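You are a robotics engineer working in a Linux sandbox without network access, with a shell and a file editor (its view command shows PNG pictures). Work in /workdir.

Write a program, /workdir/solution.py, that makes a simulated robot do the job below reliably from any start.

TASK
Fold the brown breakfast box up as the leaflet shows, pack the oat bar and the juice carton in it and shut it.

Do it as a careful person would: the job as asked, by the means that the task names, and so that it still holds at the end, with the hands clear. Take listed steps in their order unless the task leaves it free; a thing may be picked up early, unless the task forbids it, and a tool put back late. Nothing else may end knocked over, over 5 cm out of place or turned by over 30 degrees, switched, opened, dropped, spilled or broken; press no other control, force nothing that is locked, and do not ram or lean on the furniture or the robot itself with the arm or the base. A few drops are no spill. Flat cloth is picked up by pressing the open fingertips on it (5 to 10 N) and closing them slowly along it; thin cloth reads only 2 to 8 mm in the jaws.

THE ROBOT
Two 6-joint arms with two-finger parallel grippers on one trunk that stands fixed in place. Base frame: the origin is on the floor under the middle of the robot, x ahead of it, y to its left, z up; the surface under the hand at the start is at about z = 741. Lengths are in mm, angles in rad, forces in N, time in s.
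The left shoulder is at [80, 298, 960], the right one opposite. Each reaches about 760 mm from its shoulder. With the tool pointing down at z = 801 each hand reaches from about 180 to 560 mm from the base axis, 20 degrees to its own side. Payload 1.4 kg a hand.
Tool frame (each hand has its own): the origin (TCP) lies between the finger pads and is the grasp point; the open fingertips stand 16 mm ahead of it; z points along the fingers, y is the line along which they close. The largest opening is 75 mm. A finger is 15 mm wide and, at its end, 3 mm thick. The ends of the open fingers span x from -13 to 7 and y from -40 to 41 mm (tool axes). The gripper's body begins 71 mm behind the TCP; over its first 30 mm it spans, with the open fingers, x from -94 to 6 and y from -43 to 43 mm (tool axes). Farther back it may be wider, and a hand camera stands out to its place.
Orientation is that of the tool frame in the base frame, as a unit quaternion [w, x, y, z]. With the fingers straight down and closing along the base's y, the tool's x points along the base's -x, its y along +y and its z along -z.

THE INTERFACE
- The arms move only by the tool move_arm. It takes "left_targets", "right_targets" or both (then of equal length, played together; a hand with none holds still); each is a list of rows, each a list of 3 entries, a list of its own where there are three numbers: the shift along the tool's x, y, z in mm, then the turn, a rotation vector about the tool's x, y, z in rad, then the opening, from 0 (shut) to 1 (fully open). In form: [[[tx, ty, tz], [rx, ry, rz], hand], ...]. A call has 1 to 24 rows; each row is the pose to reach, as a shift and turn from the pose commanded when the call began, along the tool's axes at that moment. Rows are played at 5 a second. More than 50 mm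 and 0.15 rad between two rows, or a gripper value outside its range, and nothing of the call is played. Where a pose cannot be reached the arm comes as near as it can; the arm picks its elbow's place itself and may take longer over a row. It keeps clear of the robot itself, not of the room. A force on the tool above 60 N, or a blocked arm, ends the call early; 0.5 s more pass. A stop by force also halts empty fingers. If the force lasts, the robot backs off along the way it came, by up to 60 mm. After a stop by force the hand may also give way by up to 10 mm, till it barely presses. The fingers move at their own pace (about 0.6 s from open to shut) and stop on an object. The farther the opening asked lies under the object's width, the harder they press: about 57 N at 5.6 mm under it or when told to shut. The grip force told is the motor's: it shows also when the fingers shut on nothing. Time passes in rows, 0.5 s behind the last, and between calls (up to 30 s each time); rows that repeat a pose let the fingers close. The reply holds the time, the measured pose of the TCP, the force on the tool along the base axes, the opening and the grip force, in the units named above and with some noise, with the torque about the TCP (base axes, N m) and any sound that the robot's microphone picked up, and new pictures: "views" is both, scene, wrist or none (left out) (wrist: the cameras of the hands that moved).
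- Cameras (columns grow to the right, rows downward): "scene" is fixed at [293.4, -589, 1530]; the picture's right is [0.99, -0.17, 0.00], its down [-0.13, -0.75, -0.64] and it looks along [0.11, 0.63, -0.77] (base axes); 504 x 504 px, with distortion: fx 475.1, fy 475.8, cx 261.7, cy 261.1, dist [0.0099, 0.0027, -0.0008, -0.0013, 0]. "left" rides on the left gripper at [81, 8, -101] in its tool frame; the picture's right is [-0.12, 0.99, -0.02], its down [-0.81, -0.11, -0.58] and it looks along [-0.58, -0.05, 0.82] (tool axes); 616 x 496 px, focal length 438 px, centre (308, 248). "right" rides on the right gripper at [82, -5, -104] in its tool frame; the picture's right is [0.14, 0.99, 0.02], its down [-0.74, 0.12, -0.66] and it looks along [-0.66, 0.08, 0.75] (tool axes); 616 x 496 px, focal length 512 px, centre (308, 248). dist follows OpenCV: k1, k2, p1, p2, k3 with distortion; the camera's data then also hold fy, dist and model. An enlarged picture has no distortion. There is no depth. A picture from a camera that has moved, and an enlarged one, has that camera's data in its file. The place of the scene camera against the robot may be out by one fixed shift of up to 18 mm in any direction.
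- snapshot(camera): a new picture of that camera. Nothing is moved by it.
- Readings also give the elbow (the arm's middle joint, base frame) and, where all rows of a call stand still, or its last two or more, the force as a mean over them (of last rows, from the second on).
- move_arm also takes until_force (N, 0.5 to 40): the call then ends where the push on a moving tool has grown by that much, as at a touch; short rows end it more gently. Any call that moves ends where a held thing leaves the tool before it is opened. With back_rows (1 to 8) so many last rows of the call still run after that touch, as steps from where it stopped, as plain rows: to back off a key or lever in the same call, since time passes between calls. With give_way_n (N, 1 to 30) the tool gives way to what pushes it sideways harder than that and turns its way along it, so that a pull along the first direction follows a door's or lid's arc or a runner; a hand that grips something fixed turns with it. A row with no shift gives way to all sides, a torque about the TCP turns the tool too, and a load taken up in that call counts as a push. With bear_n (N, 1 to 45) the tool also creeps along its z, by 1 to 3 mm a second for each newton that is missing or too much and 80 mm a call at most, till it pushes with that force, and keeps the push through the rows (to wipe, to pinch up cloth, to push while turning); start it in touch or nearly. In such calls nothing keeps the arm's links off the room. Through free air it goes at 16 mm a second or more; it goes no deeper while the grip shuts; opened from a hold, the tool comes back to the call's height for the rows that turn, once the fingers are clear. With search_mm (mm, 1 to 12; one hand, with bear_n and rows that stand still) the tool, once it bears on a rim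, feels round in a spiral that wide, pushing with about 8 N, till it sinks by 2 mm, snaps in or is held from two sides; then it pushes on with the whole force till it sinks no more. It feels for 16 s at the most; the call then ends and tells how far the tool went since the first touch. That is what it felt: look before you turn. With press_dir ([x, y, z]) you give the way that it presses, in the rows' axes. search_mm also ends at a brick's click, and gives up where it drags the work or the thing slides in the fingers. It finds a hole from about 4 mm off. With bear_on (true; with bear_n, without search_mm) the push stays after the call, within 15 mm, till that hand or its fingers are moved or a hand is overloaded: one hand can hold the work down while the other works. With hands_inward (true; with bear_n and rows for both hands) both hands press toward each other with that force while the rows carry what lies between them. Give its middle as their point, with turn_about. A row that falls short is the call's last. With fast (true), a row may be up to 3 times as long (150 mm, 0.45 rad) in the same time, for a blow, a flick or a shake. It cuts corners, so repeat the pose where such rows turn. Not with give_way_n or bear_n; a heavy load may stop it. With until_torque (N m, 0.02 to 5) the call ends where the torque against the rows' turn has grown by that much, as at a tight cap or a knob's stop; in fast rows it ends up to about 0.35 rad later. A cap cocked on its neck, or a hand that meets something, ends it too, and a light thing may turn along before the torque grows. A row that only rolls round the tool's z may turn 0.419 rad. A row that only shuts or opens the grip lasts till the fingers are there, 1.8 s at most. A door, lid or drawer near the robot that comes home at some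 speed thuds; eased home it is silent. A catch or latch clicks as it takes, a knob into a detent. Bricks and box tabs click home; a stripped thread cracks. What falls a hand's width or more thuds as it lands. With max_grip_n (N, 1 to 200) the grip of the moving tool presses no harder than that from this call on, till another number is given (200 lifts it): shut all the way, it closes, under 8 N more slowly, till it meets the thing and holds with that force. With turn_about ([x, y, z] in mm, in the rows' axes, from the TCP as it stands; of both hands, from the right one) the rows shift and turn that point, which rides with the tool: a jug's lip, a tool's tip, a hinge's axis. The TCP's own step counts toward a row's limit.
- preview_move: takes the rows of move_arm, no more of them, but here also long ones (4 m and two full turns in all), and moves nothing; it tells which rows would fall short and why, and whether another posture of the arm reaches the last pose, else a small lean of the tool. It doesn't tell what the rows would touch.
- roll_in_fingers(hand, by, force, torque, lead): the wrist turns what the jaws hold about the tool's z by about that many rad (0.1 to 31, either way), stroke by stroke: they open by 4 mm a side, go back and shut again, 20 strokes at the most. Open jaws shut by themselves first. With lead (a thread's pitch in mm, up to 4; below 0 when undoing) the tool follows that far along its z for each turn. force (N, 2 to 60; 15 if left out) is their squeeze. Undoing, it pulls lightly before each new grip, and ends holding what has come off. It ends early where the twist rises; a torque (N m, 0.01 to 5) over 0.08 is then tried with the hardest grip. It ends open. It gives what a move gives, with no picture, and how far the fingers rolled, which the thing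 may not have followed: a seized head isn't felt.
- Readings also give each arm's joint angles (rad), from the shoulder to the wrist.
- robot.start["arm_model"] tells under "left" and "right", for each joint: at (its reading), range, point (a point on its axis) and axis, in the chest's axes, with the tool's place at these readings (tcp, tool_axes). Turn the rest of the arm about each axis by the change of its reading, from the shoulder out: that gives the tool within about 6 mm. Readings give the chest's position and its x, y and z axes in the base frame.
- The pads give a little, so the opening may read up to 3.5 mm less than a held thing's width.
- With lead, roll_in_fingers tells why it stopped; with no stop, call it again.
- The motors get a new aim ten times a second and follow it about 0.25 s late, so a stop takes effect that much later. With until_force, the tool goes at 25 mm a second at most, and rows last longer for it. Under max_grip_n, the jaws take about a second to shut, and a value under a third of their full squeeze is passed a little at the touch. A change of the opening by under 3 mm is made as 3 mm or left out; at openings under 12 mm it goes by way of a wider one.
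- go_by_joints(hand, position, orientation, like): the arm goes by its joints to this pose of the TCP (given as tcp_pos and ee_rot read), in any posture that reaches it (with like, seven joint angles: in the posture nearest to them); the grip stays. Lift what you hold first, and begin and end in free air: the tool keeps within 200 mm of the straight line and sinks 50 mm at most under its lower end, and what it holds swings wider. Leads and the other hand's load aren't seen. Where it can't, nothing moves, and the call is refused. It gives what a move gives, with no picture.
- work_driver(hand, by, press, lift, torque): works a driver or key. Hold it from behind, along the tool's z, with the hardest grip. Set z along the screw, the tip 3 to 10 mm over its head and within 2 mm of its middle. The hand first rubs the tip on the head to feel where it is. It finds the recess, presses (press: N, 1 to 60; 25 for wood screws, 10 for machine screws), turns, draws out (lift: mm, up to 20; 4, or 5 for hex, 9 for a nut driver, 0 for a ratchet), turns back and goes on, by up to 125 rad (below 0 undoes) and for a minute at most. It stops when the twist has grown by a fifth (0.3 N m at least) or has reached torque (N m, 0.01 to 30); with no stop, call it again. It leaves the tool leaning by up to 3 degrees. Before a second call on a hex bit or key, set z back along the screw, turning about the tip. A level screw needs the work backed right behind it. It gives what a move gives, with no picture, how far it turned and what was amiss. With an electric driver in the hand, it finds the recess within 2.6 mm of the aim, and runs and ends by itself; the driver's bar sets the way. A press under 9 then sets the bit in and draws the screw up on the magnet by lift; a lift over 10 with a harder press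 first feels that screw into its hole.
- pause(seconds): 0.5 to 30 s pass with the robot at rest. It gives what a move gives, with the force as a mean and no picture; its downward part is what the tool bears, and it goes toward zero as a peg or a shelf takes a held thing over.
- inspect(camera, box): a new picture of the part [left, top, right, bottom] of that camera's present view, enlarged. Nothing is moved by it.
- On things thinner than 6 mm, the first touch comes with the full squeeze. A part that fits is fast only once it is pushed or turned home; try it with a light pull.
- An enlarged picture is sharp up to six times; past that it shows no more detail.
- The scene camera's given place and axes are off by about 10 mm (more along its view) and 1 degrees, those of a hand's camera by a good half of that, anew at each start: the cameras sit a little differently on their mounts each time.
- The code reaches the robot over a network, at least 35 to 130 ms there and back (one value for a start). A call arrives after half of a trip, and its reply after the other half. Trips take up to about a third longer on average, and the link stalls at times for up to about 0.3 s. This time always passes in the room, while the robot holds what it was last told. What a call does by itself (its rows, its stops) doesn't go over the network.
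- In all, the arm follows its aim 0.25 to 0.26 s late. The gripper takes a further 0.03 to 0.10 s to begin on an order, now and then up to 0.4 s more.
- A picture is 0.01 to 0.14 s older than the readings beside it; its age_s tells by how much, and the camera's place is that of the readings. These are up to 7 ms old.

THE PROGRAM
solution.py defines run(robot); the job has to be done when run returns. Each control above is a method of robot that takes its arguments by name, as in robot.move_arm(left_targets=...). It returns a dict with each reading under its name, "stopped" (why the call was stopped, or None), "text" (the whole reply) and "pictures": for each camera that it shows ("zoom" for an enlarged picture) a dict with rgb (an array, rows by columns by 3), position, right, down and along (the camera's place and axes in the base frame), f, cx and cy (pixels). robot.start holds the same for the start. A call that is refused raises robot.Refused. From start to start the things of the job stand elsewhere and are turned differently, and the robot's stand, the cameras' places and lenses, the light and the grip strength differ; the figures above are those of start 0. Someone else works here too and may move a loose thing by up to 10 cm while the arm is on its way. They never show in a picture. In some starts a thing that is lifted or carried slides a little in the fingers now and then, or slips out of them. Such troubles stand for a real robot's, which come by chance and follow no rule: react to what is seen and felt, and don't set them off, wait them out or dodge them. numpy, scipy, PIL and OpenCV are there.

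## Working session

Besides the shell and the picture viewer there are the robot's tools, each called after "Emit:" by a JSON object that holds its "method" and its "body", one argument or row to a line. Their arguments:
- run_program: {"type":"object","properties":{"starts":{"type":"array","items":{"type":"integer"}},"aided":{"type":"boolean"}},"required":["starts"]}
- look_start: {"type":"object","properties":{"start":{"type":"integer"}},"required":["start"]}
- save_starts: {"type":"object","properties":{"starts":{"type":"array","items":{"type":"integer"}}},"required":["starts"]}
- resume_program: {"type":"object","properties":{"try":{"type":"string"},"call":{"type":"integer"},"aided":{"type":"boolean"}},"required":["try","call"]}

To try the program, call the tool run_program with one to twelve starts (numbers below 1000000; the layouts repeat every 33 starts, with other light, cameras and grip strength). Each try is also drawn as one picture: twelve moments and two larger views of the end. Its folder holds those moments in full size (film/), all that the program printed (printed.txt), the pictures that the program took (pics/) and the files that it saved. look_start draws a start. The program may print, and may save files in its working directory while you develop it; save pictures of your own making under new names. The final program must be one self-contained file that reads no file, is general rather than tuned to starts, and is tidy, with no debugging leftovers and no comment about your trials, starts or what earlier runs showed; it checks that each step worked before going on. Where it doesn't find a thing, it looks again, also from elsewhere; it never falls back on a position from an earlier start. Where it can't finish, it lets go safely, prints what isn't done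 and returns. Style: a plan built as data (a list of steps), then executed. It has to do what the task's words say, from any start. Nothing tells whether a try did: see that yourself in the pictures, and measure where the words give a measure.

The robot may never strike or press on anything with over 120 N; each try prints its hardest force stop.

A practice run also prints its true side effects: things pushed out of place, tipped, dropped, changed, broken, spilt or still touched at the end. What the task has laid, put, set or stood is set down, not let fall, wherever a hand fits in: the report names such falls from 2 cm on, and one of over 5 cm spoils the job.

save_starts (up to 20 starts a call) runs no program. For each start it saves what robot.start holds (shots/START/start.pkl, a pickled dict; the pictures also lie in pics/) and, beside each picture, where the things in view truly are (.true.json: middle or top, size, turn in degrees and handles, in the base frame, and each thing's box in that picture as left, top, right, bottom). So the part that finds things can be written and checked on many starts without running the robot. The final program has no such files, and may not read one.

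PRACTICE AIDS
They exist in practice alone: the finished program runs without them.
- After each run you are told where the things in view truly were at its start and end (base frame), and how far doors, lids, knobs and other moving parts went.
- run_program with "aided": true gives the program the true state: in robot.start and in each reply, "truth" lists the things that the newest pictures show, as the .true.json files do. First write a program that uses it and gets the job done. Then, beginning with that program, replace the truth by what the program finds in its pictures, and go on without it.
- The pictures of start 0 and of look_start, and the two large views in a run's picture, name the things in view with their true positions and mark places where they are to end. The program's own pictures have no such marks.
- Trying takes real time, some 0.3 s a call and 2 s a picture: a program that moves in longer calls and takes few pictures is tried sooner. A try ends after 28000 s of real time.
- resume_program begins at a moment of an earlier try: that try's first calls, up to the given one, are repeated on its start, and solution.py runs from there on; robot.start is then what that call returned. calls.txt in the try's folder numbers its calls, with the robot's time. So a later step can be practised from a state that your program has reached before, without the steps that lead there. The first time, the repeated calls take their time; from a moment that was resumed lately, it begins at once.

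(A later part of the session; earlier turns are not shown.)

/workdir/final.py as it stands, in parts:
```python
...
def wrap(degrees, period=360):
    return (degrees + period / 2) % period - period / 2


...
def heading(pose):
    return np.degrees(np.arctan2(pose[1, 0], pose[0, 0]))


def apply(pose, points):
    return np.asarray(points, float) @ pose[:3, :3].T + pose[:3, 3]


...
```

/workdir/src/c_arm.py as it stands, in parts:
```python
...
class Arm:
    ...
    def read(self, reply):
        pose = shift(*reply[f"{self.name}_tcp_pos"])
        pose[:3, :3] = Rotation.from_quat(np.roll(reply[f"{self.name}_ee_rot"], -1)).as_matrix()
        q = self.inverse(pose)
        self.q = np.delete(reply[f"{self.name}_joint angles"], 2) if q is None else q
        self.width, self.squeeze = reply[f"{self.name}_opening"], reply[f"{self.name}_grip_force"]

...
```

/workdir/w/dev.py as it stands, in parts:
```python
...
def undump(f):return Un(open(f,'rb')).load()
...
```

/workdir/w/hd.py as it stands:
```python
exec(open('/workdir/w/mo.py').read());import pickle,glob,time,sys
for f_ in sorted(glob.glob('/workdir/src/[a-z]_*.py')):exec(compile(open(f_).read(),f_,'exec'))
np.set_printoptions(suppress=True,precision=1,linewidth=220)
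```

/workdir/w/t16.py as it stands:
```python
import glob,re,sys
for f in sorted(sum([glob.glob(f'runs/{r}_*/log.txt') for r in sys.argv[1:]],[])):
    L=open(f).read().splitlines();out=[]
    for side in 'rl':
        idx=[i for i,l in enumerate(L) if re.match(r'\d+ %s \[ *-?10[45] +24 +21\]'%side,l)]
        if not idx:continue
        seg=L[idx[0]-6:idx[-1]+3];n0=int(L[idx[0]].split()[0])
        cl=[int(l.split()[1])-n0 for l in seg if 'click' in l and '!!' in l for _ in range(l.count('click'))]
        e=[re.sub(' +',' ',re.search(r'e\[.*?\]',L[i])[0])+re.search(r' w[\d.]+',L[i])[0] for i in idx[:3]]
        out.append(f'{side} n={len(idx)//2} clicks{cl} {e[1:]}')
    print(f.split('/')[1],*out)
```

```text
truly, parts that move: brown breakfast box left outer wall turns from 90 (shut) to 0 (open) degrees: 0 at the start, -1.1 to 90.4 on the way, 89.6 at the end; brown breakfast box left wall top turns from 90 (shut) to 0 (open) degrees: 0 at the start, 0 to 99.5 on the way, 87 at the end; brown breakfast box left front ear turns from 90 (shut) to 0 (open) degrees: -0 at the start, -76.2 to 142.4 on the way, 89.6 at the end; brown breakfast box left inner wall turns from 90 (shut) to 0 (open) degrees: 0 at the start, 0 to 108.5 on the way, 92.4 at the end; brown breakfast box left back ear turns from 90 (shut) to 0 (open) degrees: 0 at the start, -1 to 149.4 on the way, 89.6 at the end; brown breakfast box front wall turns from 90 (shut) to 0 (open) degrees: 0 at the start, -0.4 to 161.8 on the way, 89.2 at the end; brown breakfast box back wall turns from 90 (shut) to 0 (open) degrees: -0 at the start, -0.2 to 95.8 on the way, 91.1 at the end; brown breakfast box left lid wing turns from 90 (shut) to 0 (open) degrees: 0 at the start, 0 to 91 on the way, 89.1 at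 the end
done 2276s

start 118: the program ran to its end; ended at 1346 s after 597 calls; force stops 0; side effects: none; picture: runs/174_start118/film.png
truly, at the start (base frame, mm): brown breakfast box middle [339.0, 2.0, 742.0], turned -72.0 degrees; oat bar middle [406.0, 315.0, 751.0], turned -179.0 degrees; brown breakfast box inside top [343.0, 3.0, 744.0], turned -72.0 degrees; juice carton middle [358.0, -423.0, 757.0], turned -161.0 degrees; brown breakfast box left outer wall middle [295.0, 138.0, 742.0], turned to 0.0 degrees (shut 90.0, open 0.0); brown breakfast box left wall top middle [283.0, 174.0, 742.0], turned to 0.0 degrees (shut 90.0, open 0.0); brown breakfast box left back ear middle [392.0, 161.0, 742.0], turned to 0.0 degrees (shut 90.0, open 0.0); brown breakfast box left inner wall middle [272.0, 209.0, 742.0], turned to 0.0 degrees (shut 90.0, open 0.0); brown breakfast box left front ear middle [203.0, 100.0, 742.0], turned to -0.0 degrees (shut 90.0, open 0.0); brown breakfast box back wall middle [435.0, 33.0, 742.0], turned to -0.0 degrees (shut 90.0, open 0.0); brown breakfast box front wall middle [243.0, -29.0, 742.0], turned to 0.0 degrees (shut 90.0, open 0.0); brown breakfast box left lid wing middle [493.0, 181.0, 742.0], turned to 0.0 degrees (shut 90.0, open 0.0); brown breakfast box lid middle [530.0, 63.0, 742.0], turned to -0.0 degrees (shut 90.0, open 0.0); brown breakfast box right outer wall middle [383.0, -134.0, 742.0], turned to 0.0 degrees (shut 90.0, open 0.0); brown breakfast box right back ear middle [475.0, -96.0, 742.0], turned to 0.0 degrees (shut 90.0, open 0.0); brown breakfast box right front ear middle [285.0, -157.0, 742.0], turned to -0.0 degrees (shut 90.0, open 0.0)
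truly, at the end (base frame, mm): brown breakfast box left wall top middle [440.0, 119.0, 812.0], turned to 85.9 degrees (shut 90.0, open 0.0); brown breakfast box right wall top middle [449.0, -91.0, 812.0], turned to 82.2 degrees (shut 90.0, open 0.0); brown breakfast box left lid wing middle [440.0, 112.0, 783.0], turned to 89.1 degrees (shut 90.0, open 0.0); brown breakfast box left front ear middle [403.0, 118.0, 776.0], turned to 89.6 degrees (shut 90.0, open 0.0); brown breakfast box left inner wall middle [440.0, 116.0, 778.0], turned to 93.5 degrees (shut 90.0, open 0.0); brown breakfast box left outer wall middle [440.0, 123.0, 777.0], turned to 89.6 degrees (shut 90.0, open 0.0); brown breakfast box lid middle [445.0, 14.0, 809.0], turned to 90.9 degrees (shut 90.0, open 0.0); brown breakfast box right lid wing middle [449.0, -83.0, 783.0], turned to 89.2 degrees (shut 90.0, open 0.0); brown breakfast box right inner wall middle [449.0, -87.0, 778.0], turned to 97.2 degrees (shut 90.0, open 0.0); brown breakfast box right outer wall middle [449.0, -94.0, 777.0], turned to 89.7 degrees (shut 90.0, open 0.0); brown breakfast box right front ear middle [412.0, -92.0, 776.0], turned to 89.6 degrees (shut 90.0, open 0.0); brown breakfast box front wall middle [377.0, 11.0, 777.0], turned to 89.2 degrees (shut 90.0, open 0.0); brown breakfast box tuck flap middle [380.0, 12.0, 776.0], turned to 88.7 degrees (shut 90.0, open 0.0); brown breakfast box back wall middle [510.0, 17.0, 777.0], turned to 91.1 degrees (shut 90.0, open 0.0); leaflet middle [801.0, -61.0, 874.0], turned -90.0 degrees
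truly, parts that move: brown breakfast box left outer wall turns from 90 (shut) to 0 (open) degrees: 0 at the start, -0.5 to 90.4 on the way, 89.6 at the end; brown breakfast box left wall top turns from 90 (shut) to 0 (open) degrees: 0 at the start, -0.1 to 99.5 on the way, 85.9 at the end; brown breakfast box left back ear turns from 90 (shut) to 0 (open) degrees: 0 at the start, -1.3 to 146.6 on the way, 89.6 at the end; brown breakfast box left inner wall turns from 90 (shut) to 0 (open) degrees: 0 at the start, 0 to 110.3 on the way, 93.5 at the end; brown breakfast box left front ear turns from 90 (shut) to 0 (open) degrees: -0 at the start, -76.3 to 143.7 on the way, 89.6 at the end; brown breakfast box back wall turns from 90 (shut) to 0 (open) degrees: -0 at the start, -0.1 to 95.4 on the way, 91.1 at the end; brown breakfast box front wall turns from 90 (shut) to 0 (open) degrees: 0 at the start, -1.8 to 161.9 on the way, 89.2 at the end; brown breakfast box left lid wing turns from 90 (shut) to 0 (open) degrees: 0 at the start, 0 to 92.8 on the way, 89.1 at the end
done 2241s

start 133: the program ran to its end; ended at 1552 s after 711 calls; force stops 0; side effects: none; picture: runs/174_start133/film.png
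truly, at the start (base frame, mm): brown breakfast box middle [406.0, 180.0, 744.0], turned -158.0 degrees; oat bar middle [510.0, 419.0, 751.0], turned -18.0 degrees; brown breakfast box inside top [408.0, 176.0, 746.0], turned -158.0 degrees; juice carton middle [273.0, -47.0, 758.0], turned -89.0 degrees; brown breakfast box front wall middle [369.0, 273.0, 744.0], turned to 0.0 degrees (shut 90.0, open 0.0); brown breakfast box right front ear middle [244.0, 222.0, 744.0], turned to -0.0 degrees (shut 90.0, open 0.0); brown breakfast box right outer wall middle [274.0, 127.0, 744.0], turned to -0.0 degrees (shut 90.0, open 0.0); brown breakfast box right wall top middle [239.0, 112.0, 744.0], turned to -0.0 degrees (shut 90.0, open 0.0); brown breakfast box left front ear middle [494.0, 323.0, 744.0], turned to -0.0 degrees (shut 90.0, open 0.0); brown breakfast box right inner wall middle [204.0, 99.0, 744.0], turned to -0.0 degrees (shut 90.0, open 0.0); brown breakfast box left outer wall middle [539.0, 233.0, 744.0], turned to 0.0 degrees (shut 90.0, open 0.0); brown breakfast box back wall middle [444.0, 86.0, 744.0], turned to -0.0 degrees (shut 90.0, open 0.0); brown breakfast box right back ear middle [318.0, 37.0, 744.0], turned to 0.0 degrees (shut 90.0, open 0.0); brown breakfast box right lid wing middle [367.0, -53.0, 744.0], turned to 0.0 degrees (shut 90.0, open 0.0); brown breakfast box left wall top middle [574.0, 247.0, 744.0], turned to 0.0 degrees (shut 90.0, open 0.0); brown breakfast box tuck flap middle [517.0, -95.0, 744.0], turned to -0.0 degrees (shut 90.0, open 0.0)
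truly, at the end (base frame, mm): brown breakfast box middle [449.0, 17.0, 744.0], turned -86.0 degrees; brown breakfast box left wall top middle [441.0, 122.0, 814.0], turned to 86.1 degrees (shut 90.0, open 0.0); brown breakfast box right wall top middle [457.0, -88.0, 814.0], turned to 85.9 degrees (shut 90.0, open 0.0); brown breakfast box left lid wing middle [438.0, 114.0, 801.0], turned to 88.9 degrees (shut 90.0, open 0.0); brown breakfast box right lid wing middle [453.0, -80.0, 801.0], turned to 88.9 degrees (shut 90.0, open 0.0); brown breakfast box lid middle [452.0, 17.0, 826.0], turned to 78.1 degrees (shut 90.0, open 0.0); brown breakfast box left inner wall middle [442.0, 118.0, 780.0], turned to 93.2 degrees (shut 90.0, open 0.0); brown breakfast box left outer wall middle [441.0, 125.0, 779.0], turned to 89.6 degrees (shut 90.0, open 0.0); brown breakfast box right inner wall middle [457.0, -84.0, 780.0], turned to 93.4 degrees (shut 90.0, open 0.0); brown breakfast box right front ear middle [420.0, -90.0, 778.0], turned to 89.6 degrees (shut 90.0, open 0.0); brown breakfast box right outer wall middle [457.0, -91.0, 779.0], turned to 89.6 degrees (shut 90.0, open 0.0); brown breakfast box tuck flap middle [387.0, 13.0, 808.0], turned to 98.9 degrees (shut 90.0, open 0.0); brown breakfast box front wall middle [383.0, 12.0, 779.0], turned to 89.6 degrees (shut 90.0, open 0.0); brown breakfast box back wall middle [515.0, 22.0, 779.0], turned to 90.2 degrees (shut 90.0, open 0.0); leaflet middle [787.0, 312.0, 875.0], turned -80.0 degrees
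truly, parts that move: brown breakfast box front wall turns from 90 (shut) to 0 (open) degrees: 0 at the start, -0.8 to 161.4 on the way, 89.6 at the end; brown breakfast box right front ear turns from 90 (shut) to 0 (open) degrees: -0 at the start, -73.8 to 138.2 on the way, 89.6 at the end; brown breakfast box right outer wall turns from 90 (shut) to 0 (open) degrees: -0 at the start, -0.4 to 90.4 on the way, 89.6 at the end; brown breakfast box right wall top turns from 90 (shut) to 0 (open) degrees: -0 at the start, -0 to 92.4 on the way, 85.9 at the end; brown breakfast box left front ear turns from 90 (shut) to 0 (open) degrees: -0 at the start, -73.8 to 144.1 on the way, 89.6 at the end; brown breakfast box right inner wall turns from 90 (shut) to 0 (open) degrees: -0 at the start, -0 to 101.9 on the way, 93.4 at the end; brown breakfast box left outer wall turns from 90 (shut) to 0 (open) degrees: 0 at the start, -1.3 to 90.3 on the way, 89.6 at the end; brown breakfast box back wall turns from 90 (shut) to 0 (open) degrees: -0 at the start, -0 to 96.4 on the way, 90.2 at the end
Could not press the lid shut (attempt 1): the lid does not stay shut.
Could not press the lid shut (attempt 2): the lid does not stay shut.
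Could not press the lid shut (attempt 3): the lid does not stay shut.
TROUBLE 711 could not press the lid shut ['carry_out:47']

start 135: the program ran to its end; ended at 1370 s after 612 calls; force stops 0; side effects: none; picture: runs/174_start135/film.png
truly, at the start (base frame, mm): brown breakfast box middle [419.0, 154.0, 743.0], turned -139.0 degrees; oat bar middle [500.0, 467.0, 750.0], turned 9.0 degrees; brown breakfast box inside top [421.0, 151.0, 744.0], turned -139.0 degrees; brown breakfast box right lid wing middle [458.0, -79.0, 743.0], turned to 0.0 degrees (shut 90.0, open 0.0); brown breakfast box left front ear middle [455.0, 318.0, 743.0], turned to -0.0 degrees (shut 90.0, open 0.0); brown breakfast box front wall middle [353.0, 230.0, 743.0], turned to 0.0 degrees (shut 90.0, open 0.0)
truly, at the end (base frame, mm): brown breakfast box right wall top middle [437.0, -93.0, 812.0], turned to 86.0 degrees (shut 90.0, open 0.0); brown breakfast box right lid wing middle [437.0, -85.0, 784.0], turned to 89.1 degrees (shut 90.0, open 0.0); brown breakfast box right inner wall middle [437.0, -89.0, 778.0], turned to 93.4 degrees (shut 90.0, open 0.0); brown breakfast box left wall top middle [435.0, 117.0, 812.0], turned to 86.9 degrees (shut 90.0, open 0.0); brown breakfast box right outer wall middle [437.0, -97.0, 778.0], turned to 89.6 degrees (shut 90.0, open 0.0); brown breakfast box lid middle [436.0, 12.0, 810.0], turned to 91.0 degrees (shut 90.0, open 0.0); brown breakfast box left lid wing middle [435.0, 109.0, 784.0], turned to 89.1 degrees (shut 90.0, open 0.0); brown breakfast box left front ear middle [398.0, 117.0, 777.0], turned to 89.6 degrees (shut 90.0, open 0.0); brown breakfast box left inner wall middle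 [435.0, 113.0, 778.0], turned to 92.5 degrees (shut 90.0, open 0.0); brown breakfast box left outer wall middle [434.0, 120.0, 778.0], turned to 89.6 degrees (shut 90.0, open 0.0); brown breakfast box front wall middle [369.0, 11.0, 777.0], turned to 89.3 degrees (shut 90.0, open 0.0); brown breakfast box tuck flap middle [372.0, 11.0, 776.0], turned to 88.7 degrees (shut 90.0, open 0.0); brown breakfast box back wall middle [502.0, 13.0, 778.0], turned to 91.1 degrees (shut 90.0, open 0.0)
truly, parts that move: brown breakfast box right lid wing turns from 90 (shut) to 0 (open) degrees: 0 at the start, 0 to 91 on the way, 89.1 at the end; brown breakfast box left front ear turns from 90 (shut) to 0 (open) degrees: -0 at the start, -76.4 to 145.2 on the way, 89.6 at the end; brown breakfast box front wall turns from 90 (shut) to 0 (open) degrees: 0 at the start, -1.1 to 161.9 on the way, 89.3 at the end; brown breakfast box left outer wall turns from 90 (shut) to 0 (open) degrees: 0 at the start, -1 to 90.3 on the way, 89.6 at the end; brown breakfast box left wall top turns from 90 (shut) to 0 (open) degrees: 0 at the start, 0 to 99.6 on the way, 86.9 at the end; brown breakfast box left inner wall turns from 90 (shut) to 0 (open) degrees: 0 at the start, 0 to 109.5 on the way, 92.5 at the end; brown breakfast box right wall top turns from 90 (shut) to 0 (open) degrees: -0 at the start, -0 to 96.6 on the way, 86 at the end; brown breakfast box back wall turns from 90 (shut) to 0 (open) degrees: -0 at the start, -0.2 to 95.5 on the way, 91.1 at the end
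done 2301s

start 109: the program ran to its end; ended at 1318 s after 577 calls; force stops 0; side effects: none; picture: runs/174_start109/film.png
truly, at the start (base frame, mm): brown breakfast box middle [376.0, -82.0, 734.0], turned -31.0 degrees; oat bar middle [482.0, 293.0, 741.0], turned -29.0 degrees; brown breakfast box inside top [378.0, -78.0, 736.0], turned -31.0 degrees; juice carton middle [363.0, -406.0, 747.0], turned -59.0 degrees; brown breakfast box front wall middle [325.0, -168.0, 734.0], turned to 0.0 degrees (shut 90.0, open 0.0); brown breakfast box left front ear middle [209.0, -98.0, 734.0], turned to -0.0 degrees (shut 90.0, open 0.0); brown breakfast box left outer wall middle [253.0, -9.0, 734.0], turned to -0.0 degrees (shut 90.0, open 0.0); brown breakfast box right front ear middle [441.0, -236.0, 734.0], turned to -0.0 degrees (shut 90.0, open 0.0); brown breakfast box left wall top middle [221.0, 11.0, 734.0], turned to -0.0 degrees (shut 90.0, open 0.0); brown breakfast box right outer wall middle [499.0, -155.0, 734.0], turned to 0.0 degrees (shut 90.0, open 0.0); brown breakfast box left inner wall middle [189.0, 30.0, 734.0], turned to -0.0 degrees (shut 90.0, open 0.0); brown breakfast box back wall middle [428.0, 5.0, 734.0], turned to -0.0 degrees (shut 90.0, open 0.0); brown breakfast box left back ear middle [311.0, 73.0, 734.0], turned to 0.0 degrees (shut 90.0, open 0.0); brown breakfast box right wall top middle [532.0, -174.0, 734.0], turned to 0.0 degrees (shut 90.0, open 0.0); brown breakfast box left lid wing middle [373.0, 154.0, 734.0], turned to 0.0 degrees (shut 90.0, open 0.0); brown breakfast box right back ear middle [543.0, -65.0, 734.0], turned to 0.0 degrees (shut 90.0, open 0.0)
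truly, at the end (base frame, mm): brown breakfast box left wall top middle [426.0, 127.0, 803.0], turned to 86.7 degrees (shut 90.0, open 0.0); brown breakfast box right wall top middle [446.0, -83.0, 803.0], turned to 84.7 degrees (shut 90.0, open 0.0); brown breakfast box left lid wing middle [427.0, 119.0, 775.0], turned to 89.1 degrees (shut 90.0, open 0.0); brown breakfast box right lid wing middle [446.0, -75.0, 775.0], turned to 89.1 degrees (shut 90.0, open 0.0); brown breakfast box left inner wall middle [427.0, 123.0, 769.0], turned to 92.7 degrees (shut 90.0, open 0.0); brown breakfast box lid middle [437.0, 22.0, 801.0], turned to 91.0 degrees (shut 90.0, open 0.0); brown breakfast box left outer wall middle [426.0, 130.0, 769.0], turned to 89.6 degrees (shut 90.0, open 0.0); brown breakfast box right inner wall middle [446.0, -79.0, 770.0], turned to 94.7 degrees (shut 90.0, open 0.0); brown breakfast box right front ear middle [410.0, -86.0, 768.0], turned to 89.6 degrees (shut 90.0, open 0.0); brown breakfast box right outer wall middle [447.0, -86.0, 769.0], turned to 89.6 degrees (shut 90.0, open 0.0); brown breakfast box front wall middle [370.0, 16.0, 768.0], turned to 89.3 degrees (shut 90.0, open 0.0); brown breakfast box tuck flap middle [373.0, 16.0, 767.0], turned to 88.7 degrees (shut 90.0, open 0.0); brown breakfast box back wall middle [502.0, 28.0, 769.0], turned to 91.1 degrees (shut 90.0, open 0.0); leaflet middle [826.0, -45.0, 865.0], turned -93.0 degrees
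truly, parts that move: brown breakfast box front wall turns from 90 (shut) to 0 (open) degrees: 0 at the start, -1.4 to 160.4 on the way, 89.3 at the end; brown breakfast box left front ear turns from 90 (shut) to 0 (open) degrees: -0 at the start, -69.3 to 144.1 on the way, 89.6 at the end; brown breakfast box left outer wall turns from 90 (shut) to 0 (open) degrees: -0 at the start, -0.7 to 90.4 on the way, 89.6 at the end; brown breakfast box right front ear turns from 90 (shut) to 0 (open) degrees: -0 at the start, -69.3 to 137 on the way, 89.6 at the end; brown breakfast box left wall top turns from 90 (shut) to 0 (open) degrees: -0 at the start, -0 to 99.4 on the way, 86.7 at the end; brown breakfast box right outer wall turns from 90 (shut) to 0 (open) degrees: 0 at the start, -1.8 to 90.4 on the way, 89.6 at the end; brown breakfast box left inner wall turns from 90 (shut) to 0 (open) degrees: -0 at the start, -0 to 108.3 on the way, 92.7 at the end; brown breakfast box back wall turns from 90 (shut) to 0 (open) degrees: -0 at the start, -0 to 96.7 on the way, 91.1 at the end
done 2249s
```

```bash
cd /workdir; python w/t16.py 174 | sed -E "s/\['[^=]*'\]//g"; grep -m1 -B1 RETRY runs/174_start106/log.txt | cut -c1-200; RUN=174_start106 w/lg '== .*: 8 ' '== .*: 13 ' | cut -c1-190 | head -70
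```

```text
174_start104 r n=2 clicks[2, 2]  l n=2 clicks[2, 2] 
174_start105 r n=2 clicks[2, 2]  l n=2 clicks[2, 2] 
174_start106 r n=4 clicks[3, 3]  l n=2 clicks[1, 1] 
174_start107 r n=2 clicks[3, 3]  l n=2 clicks[-1, -1] 
174_start109 r n=2 clicks[2, 2]  l n=2 clicks[1, 1] 
174_start110 r n=2 clicks[3, 3]  l n=2 clicks[3, 3] 
174_start115 r n=2 clicks[2, 2]  l n=2 clicks[1, 1] 
174_start116 r n=2 clicks[2, 2]  l n=2 clicks[3, 3] 
174_start117 r n=2 clicks[2, 2]  l n=2 clicks[2, 2] 
174_start118 r n=2 clicks[3, 3]  l n=2 clicks[3, 3] 
174_start133 r n=2 clicks[-1, -1]  l n=2 clicks[3, 3] 
174_start135 r n=3 clicks[6, 6]  l n=2 clicks[3, 3] 
   !! 74 ["left hand out of reach, approached as far as the arm can: row 19 (row 19: the arm would meet the robot's body; short by 5.0 mm and 0.035 rad)"]
RETRY 74 a pose was out of reach ['learn_the_place:40', 'face:116', 'fly:38']
174_start106
== 363: 8 raise the front wall
365 l [-98 69 59] e[-1.2 -1.1 5.3] f[0.6 -0. -0.7] w2.3 | r [169 -102 41] e[-1.2 -4.7 -4.3] f[1.3 -0.5 2.3] w49.9
366 r [117 -102 48] e[-1.9 1. 2.7] f[0.9 -0.6 0.5] w2.3
367 l [-90 69 57] e[1.5 -1.7 -0.8] f[-0.4 0. -2.3] w2.3 | r [119 -102 19] e[-0.2 -3.4 -3.3] f[0.5 -0.1 0.7] w2.0
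369 r [127 -59 37] e[-0.5 4.3 4.2] f[-0. -0.4 -2.5] w2.0
370 r [127 -83 34] e[-0.8 -0.1 3. ] f[0.1 0.4 -0.2] w2.0
371 r [127 -83 34] e[-0.8 1.1 3. ] f[0.4 -0.2 -0.1] w25.2
372 r [379 -198 810] e[4.8 -0.6 0.5] f[-1.9 -1. 0.6] w25.2
 # 377 0.85/422 moved [1.3 2.8 0. ] -0.3 ERR [0.4 -0.7 0.1] -0.0 t1 fw=51(51) rfe=8(8)
== 377: 9 crease the front wall
379 r [-35 -130 25] e[5.3 -6.5 -4.3] f[-0.7 1.2 -0.2] w0.0
380 r [-35 -27 41] e[-0.8 -2. 0.1] f[0.2 3.9 -4.6] w0.0 | l [-92 66 56] e[1.3 1.8 2.3] f[0. -0.8 -0.6] w2.3
381 r [-35 -15 23] e[-2.1 -7.3 8.7] f[-0.6 12.4 -21.1] w0.0 | l [-92 66 56] e[0.9 3.3 -2.1] f[-0.8 -2.3 1. ] w2.3
383 r [-35 -46 54] e[-1.1 16.8 1.5] f[0.1 1.5 0.1] w0.0 | l [-92 66 56] e[1. 3.3 -1.9] f[-0.8 -2.8 1. ] w2.3
384 r [-35 -110 120] e[-2.2 2.8 2.9] f[0.1 -0.2 -0.7] w0.0 | l [-92 66 56] e[1. 2.6 -1.8] f[-0.8 0.2 1. ] w2.3
 # 388 0.73/415 moved [-0.8 3.9 -0. ] -0.3 ERR [0.4 -1.2 1.1] -0.0 fw=130(97) rfe=1(-44) lfe=-19(-44)
== 388: 10 fold the right back ear in
389 l [-91 70 56] e[1.5 2.1 -2.7] f[-1. -0.1 -3.2] w2.3
392 r [148 82 20] e[-2. -4.3 -4.1] f[0.4 0.9 0.8] w0.0
395 r [73 42 23] e[0.9 0.1 -0.8] f[0.5 0.5 1.6] w0.0
397 r [177 37 89] e[1.6 4.3 1.7] f[-0.3 -0.7 -0.3] w0.0
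 # 401 0.87/478 moved [-0.9 1.5 0.9] 0.5 ERR [1.2 -1.3 1. ] -0.2 fw=167(97) bw=86(87) rfe=1(-44) rbe=88(85) lfe=-19(-44)
== 401: 11 fold the right front ear in
402 l [-89 70 56] e[-1.1 2. -2.4] f[0. 0.1 -3.5] w2.3
405 r [148 -55 39] e[0.4 -6.4 -3. ] f[0.1 0.5 0.5] w0.0
408 r [73 -41 -19] e[-3.8 17.3 23.7] f[-0.4 -0.8 -2.7] w0.0
409 r [73 -41 -19] e[-3.9 16.5 23.4] f[-0.5 -1.2 -3.8] w0.0
410 r [73 -41 -19] e[-3.7 15.9 22.8] f[-0.9 -1.4 -5.4] w0.0
411 r [73 -41 -19] e[-3.6 15.6 22.3] f[-1.6 -1.6 -7.4] w0.0
413 r [177 -40 41] e[-0.6 5.1 4.5] f[-0.1 -0.5 -1.1] w0.0
 # 417 0.86/474 moved [-6.3 4. -0.4] 0.9 ERR [1.2 -1.2 1.6] -0.1 fw=152(96) rfe=27(-44) lfe=-19(-44)
RETRY 417 the ear does not stay folded ['fold_ear:50']
418 r [144 -30 183] e[-1.1 3. 1.7] f[0.1 -0. -0.7] w75.1
419 r [452 -162 975] e[4.3 1.3 2.3] f[-0.3 -0.1 -0.6] w75.1
420 l [-88 71 54] e[-2.3 1.1 -0.8] f[0.9 0.1 -1.2] w2.3
422 l [-82 67 56] e[-1.7 0.5 -0.7] f[0.6 0.1 0.3] w15.4
425 l [-82 67 56] e[0.3 -0.9 -1.1] f[0.6 1.5 0.6] w2.3
426 l [-82 67 56] e[0.6 -0.9 -0.2] f[0.1 0.9 -1.3] w2.3
 # 430 0.89/463 moved [8.7 -10.3 1.3] -1.2 ERR [0.9 -1.8 0.9] -0.4 t1 fw=152(96) rfe=4(-43) lfe=-19(-43)
431 l [-93 74 54] e[-0.7 -2.6 -3.7] f[0.4 1. -3.7] w2.3
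434 r [150 -64 39] e[1.2 -7.4 -3.8] f[-0.3 1.1 -0.5] w0.0
437 r [73 -37 -12] e[-6.3 11.3 17.3] f[1.5 -0.3 0. ] w0.0
438 r [73 -37 -12] e[-5.8 11.1 17.1] f[2.2 -0.4 0.1] w0.0
439 r [73 -37 -12] e[-5.3 9.7 16.1] f[2.2 -0.3 -0.9] w0.0
440 r [73 -37 -12] e[-5.1 9.4 15.8] f[2. -0.5 -2.7] w0.0
442 r [177 -34 48] e[0.2 5. 4.1] f[-0.2 -0.4 -0.8] w0.0
 # 446 0.85/477 moved [-2.4 6. -1.4] 0.7 ERR [1.2 -0.7 1.6] 0.1 fw=148(96) rfe=63(-43) lfe=-19(-43)
== 446: 12 roll the right side wall over its ears
447 l [-90 70 55] e[-2.3 0.8 -4.7] f[-0.3 -0.8 -3. ] w2.3
450 r [155 -38 -7] e[-0.9 15.9 10.6] f[0.1 -1.3 -1.2] w0.0
452 r [73 -36 -10] e[-6.2 13.5 17.6] f[1.6 -0.5 0.3] w0.0
453 r [73 -36 -10] e[-5.7 12.1 17.4] f[2.1 -0.5 0.2] w0.0
454 r [73 -36 -10] e[-5.1 9.9 16. ] f[2.5 -0.6 -0. ] w0.0
455 r [73 -36 -10] e[-4.6 9.3 15.8] f[2.5 -0.8 -1.3] w0.0
457 r [177 -33 50] e[-0.2 4.1 4.3] f[-0.1 -0.5 -0.8] w0.0
 # 461 0.86/468 moved [-0.9 -0.8 -0.2] 0.3 ERR [0.8 -0.7 1.4] 0.1 fw=147(95) rfe=81(-43) lfe=-19(-43)
463 l [-95 71 58] e[-3.6 1.7 1.1] f[1.9 1.1 0.3] w2.3 | r [268 0 10] e[-0.3 -3.9 -3.5] f[-0.2 0.6 0.3] w0.0
464 r [232 0 10] e[-2.2 -3.6 -0.6] f[0.5 0.2 0.5] w0.0
465 l [-87 71 55] e[-3.6 2.3 -3.3] f[1.1 -0.2 -6.1] w2.3 | r [225 0 30] e[1.4 -0.7 -4.2] f[0.1 -0.1 1.3] w0.0
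466 r [100 15 117] e[-0.4 1.5 3.2] f[-1.8 0.3 -1.2] w0.0
467 r [105 15 83] e[-3.5 1.8 9.8] f[-1.7 0.9 -3.5] w68.4 g1.1
468 r [85 15 52] e[-1.1 0.7 1.2] f[-1.3 0.7 -4.7] w60.9
469 r [92 15 32] e[0.8 2. 6.4] f[-1.8 1.8 -5.8] w36.0 g2.0
470 r [104 15 17] e[-3. 5.9 8.5] f[0.5 -0.9 -1.1] w17.4
471 r [105 15 17] e[-1.2 -2.8 -0.4] f[0.4 0.1 -1.3] w12.2
472 l [-88 68 56] e[-3. 0.4 -3.6] f[0.8 0.4 -3.3] w2.3
473 r [105 15 17] e[0.8 -2.2 -0.5] f[0.1 -0.2 1.5] w8.4
 !! 474 ["right hand out of reach, approached as far as the arm can: row 1 (row 1: the arm can't take that pose from this posture; short by 0.0 mm and 0.052 r
474 r [105 24 21] e[1.6 -11.1 -5.1] f[-0.9 8. -3.2] w14.5
```

```bash
cd /workdir && RUN=174_start133 w/lg '== .*: 18 ' '== .*: 21 ' | cut -c1-170 | grep -v " w[456][0-9]\.[0-9]$"; RUN=174_start133 w/lg '== .*: 23 ' 'RETRY' | cut -c1-170 | tail -14
```

```text
174_start133
== 467: 18 push the oat bar to the back
469 l [-35 -22 10] e[-2.6 -0.9 -1.5] f[0.8 0.2 -1.2] w0.0
472 l [-35 25 10] e[1.8 1.2 4. ] f[-0.1 0.7 0.4] w0.0
473 l [-35 -20 90] e[1.6 3.1 1.5] f[-0.5 -0.5 0.4] w0.0
 # 478 0.94/528 moved [0.3 0.2 0. ] -0.2 ERR [0.2 -0.5 1. ] -0.1
 in 478 o 339 [-62. 30.] [14. 62.]
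 in 478 j 0
 in 478 o 249 [-54. 28.] [14. 62.]
 in 478 j 0
 in 478 o 0
 in 478 j 0
== 478: 19 pack the juice carton
480 l [-105 -5 35] e[-3.7 -1.5 -2.3] f[0.5 0.5 -0.7] w29.5
481 l [-105 -5 35] e[0.2 -0.4 -1.9] f[-0.3 -0.1 0.3] w8.6
482 r [104 -11 33] e[0.7 1.3 1.1] f[-0. 0.6 -1.1] w29.7
483 r [439 -211 850] e[1.7 0.1 -0.3] f[-1.9 -0.6 2.1] w29.7
487 l [-105 -5 35] e[-1.4 -0.5 -1.6] f[0.3 -0.4 0.7] w21.8
490 l [-105 -5 35] e[-0.6 0. -0.6] f[0. -0. -0.3] w8.8
491 l [-105 -5 35] e[-0.8 0.3 -0.2] f[0. 0.4 -3. ] w8.8
 # 495 0.86/552 moved [-0.3 -0.3 0.2] 0.2 ERR [1.5 -0.4 0.2] -0.1
 i 499 juice carton 0.7 [579.7 -334.6] -4 [76.5 44.5 30. ] ERR [0.6 -0. -0.5] -1 true size [45.0, 76.0, 31.0]
520 r [332 295 16] e[2.6 0.4 0.4] f[-0.3 -0.1 0.1] w44.3 g1.3
523 r [332 295 16] e[2.6 0.4 0.4] f[-0.3 -0.1 0.1] w43.7 g2.3
526 r [332 295 16] e[2.6 0.4 0.5] f[-0.4 -0.1 0.1] w43.6 g4.1
528 r [251 -15 47] e[0.2 -1.1 -1.1] f[0.3 0.1 2.5] w43.6 g3.8
530 r [37 -16 39] e[3.9 -2.9 -1.4] f[-0.4 0.4 1.9] w43.6 g4.0
533 r [37 -16 22] e[3.5 -1.8 -2.8] f[-0.3 0.2 -0. ] w43.6 g4.0
 # 540 0.83/388 moved [-0.9 -0. 0.1] -0.1 ERR [1.5 0.3 0.4] 0.2
 in 540 j 164 [2. -40.] [40. 4.]
 in 540 o 323 [-68. 28.] [20. 62.]
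 in 540 j 150 [2. -40.] [36. 4.]
 in 540 o 287 [-80. 26.] [14. 60.]
 in 540 j 0
 in 540 o 289 [-82. 26.] [-22. 62.]
== 540: 20 fold the tuck flap
542 l [-105 -5 35] e[-1.1 1.8 -0.5] f[0.2 -0.5 0.3] w21.8
545 l [-105 -5 35] e[0.3 -0.5 -0.4] f[-0.1 0.6 -0.9] w8.6
546 l [-105 -5 35] e[0.2 -0.4 -0.3] f[-0.1 0.6 -2.9] w8.6
 # 550 0.92/566 moved [1.7 1. 0. ] 0.0 ERR [1.7 -0.4 0. ] 0.1
 # 552 0.80/250 moved [-1.6 0.2 -0.6] -0.0 ERR [0.5 -0.1 -0.6] 0.2
555 r [30 69 240] e[-0.8 0.9 0.9] f[-1.5 0.4 -1.2] w2.0
556 r [30 29 199] e[-2.4 -2.9 -1. ] f[0.1 0.6 1.6] w2.2
558 r [30 41 229] e[-1. -0.5 1.5] f[0. 0.1 -0.2] w2.0
559 r [30 41 229] e[-0.8 -0.7 1.7] f[0.1 0.1 -0. ] w25.0
560 r [425 30 1006] e[-0.4 0.9 -0.6] f[-0.1 -0.3 -0.3] w25.0
 # 562 0.80/253 moved [0.1 -1.8 -0.2] -0.3 ERR [0.8 -1.1 -0.8] -0.1 flap=46
== 562: 21 set the box down
626 r [10 -33 90] e[-1.2 -2.9 0.5] f[-1.8 1.8 -9. ] w44.3 g3.8 | l [10 82 50] e[3.7 -3.4 2.7] f[-1.6 -0.7 0.5] w0.0
627 r [10 -33 89] e[-0.4 -1.9 1.1] f[-1.9 2. -9.1] w44.3 g4.0 | l [10 82 50] e[2. -2.2 2.2] f[-1.8 -0.6 0.7] w0.0
628 r [10 -39 88] e[-3.5 4.4 0.6] f[-0.2 -1.5 -5.3] w52.7 g4.6 | l [10 82 50] e[0.6 -0.5 1.1] f[-2.2 0.2 1.7] w0.0
629 r [10 -48 87] e[-0.7 0.3 -2.6] f[0.6 -1.8 -2.5] w65.9 | l [10 82 50] e[-0.8 0.2 1.3] f[-1.8 0.4 1.7] w0.0
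630 r [10 -55 78] e[-0.8 4.9 6.8] f[0.4 -1.8 -4. ] w75.1 | l [10 82 50] e[-0.6 0.8 1.5] f[-2. 0.2 2. ] w0.0
631 r [10 -56 68] e[-1.3 5.5 15.6] f[-1.1 -1. -9.1] w74.9 | l [10 82 50] e[-0.4 1.4 1.8] f[-2. 0. 2.1] w0.0
632 r [10 -56 128] e[-2.3 4.1 1.9] f[-0.1 -0.2 -1.3] w74.9 | l [-42 91 79] e[0.9 1.4 0. ] f[-0.1 0.1 0. ] w0.0
 # 642 0.96/1358 moved [-2.2 -10.7 0.5] 5.4 ERR [0.2 0.1 -0.2] -0.3 lid=78(78) flap=92 rw=88(89) lw=88(89)
== 642: 24 press the lid shut
 near 645 press_lid 1 1 6
646 r [0 -48 72] e[1.3 0.2 21.3] f[-1.2 1.4 -16.6] w59.8
648 r [0 -50 132] e[-0.9 5. 4. ] f[-0.1 -0.5 -1. ] w59.9
 # 656 0.96/1359 moved [-0. -1.2 0.5] 0.4 ERR [0.2 -1.1 0.3] 0.1 flap=92(99)
RETRY 656 the lid does not stay shut ['press_lid:175']
```

```bash
cd /workdir && RUN=174_start133 w/lg '== .*: 21 ' '== .*: 24 ' | cut -c1-170 | grep -E "^ (#|near|!!)|^==|RETRY"; python - <<'E'
exec(open('/workdir/w/dev.py').read())
for f in sorted(glob.glob('runs/174_start133/fit*.pkl')):
    if int(f[-7:-4])<535 or int(f[-7:-4])>645:continue
    n,V,b0,b1,T,W,args=undump(f)
    print(n,[(k[0],apply(inv(b1.pose)@W,T[k]['centre']).round(),round(wrap(T[k]['yaw']-heading(b1.pose),180)),T[k].get('tilt')) for k in('juice carton','oat bar') if k in T])
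E
w/ov 174_133:535-645
```

```text
== 562: 21 set the box down
 # 572 0.92/578 moved [1.7 0. 0.1] 0.0 ERR [0.4 -0.5 0.1] 0.0
== 574: 22 fold the wings into the box
 # 578 0.85/470 moved [0. -0.5 -0. ] 0.0 ERR [0.3 -1.1 0.1] -0.0
 near 581 fold_wings 1 0 0
 near 584 fold_wings -1 0 0
 # 609 0.89/1266 moved [-2.9 9.8 -0.7] -2.6 ERR [-0.3 -1.3 -0.7] 0.0 bw=91 lid=40(39) flap=51(51) rw=68(88) lw=136(88)
== 609: 23 tuck the flap in
 near 611 tuck_flap -1 0 12
 near 614 tuck_flap 1 41 14
 !! 623 ['stopped in row 3 (right hand): the held thing left the tool']
 # 642 0.96/1358 moved [-2.2 -10.7 0.5] 5.4 ERR [0.2 0.1 -0.2] -0.3 lid=78(78) flap=92 rw=88(89) lw=88(89)
== 642: 24 press the lid shut
540 [('j', array([ 40., -18.,  18.]), 90, 0), ('o', array([-37.,  47.,  11.]), 0, 0)]
550 [('j', array([ 39., -17.,  18.]), 90, 0), ('o', array([-37.,  47.,  12.]), 0, 0)]
552 [('j', array([ 41., -17.,  19.]), 90, 0), ('o', array([-35.,  47.,  12.]), 0, 0)]
562 [('j', array([ 40., -17.,  19.]), -90, 0), ('o', array([-37.,  48.,  12.]), 0, 0)]
572 [('j', array([ 17., -34.,  18.]), 85, 0), ('o', array([-35.,  46.,  11.]), -1, 0)]
578 [('j', array([ 17., -34.,  18.]), 85, 0), ('o', array([-35.,  47.,  11.]), -1, 0)]
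609 [('j', array([ 18., -38.,  19.]), 86, 0), ('o', array([-35.,  46.,  13.]), 0, 0)]
642 [('j', array([ 19., -39.,  18.]), 87, 0), ('o', array([-36.,  45.,  12.]), 0, 0)]
```

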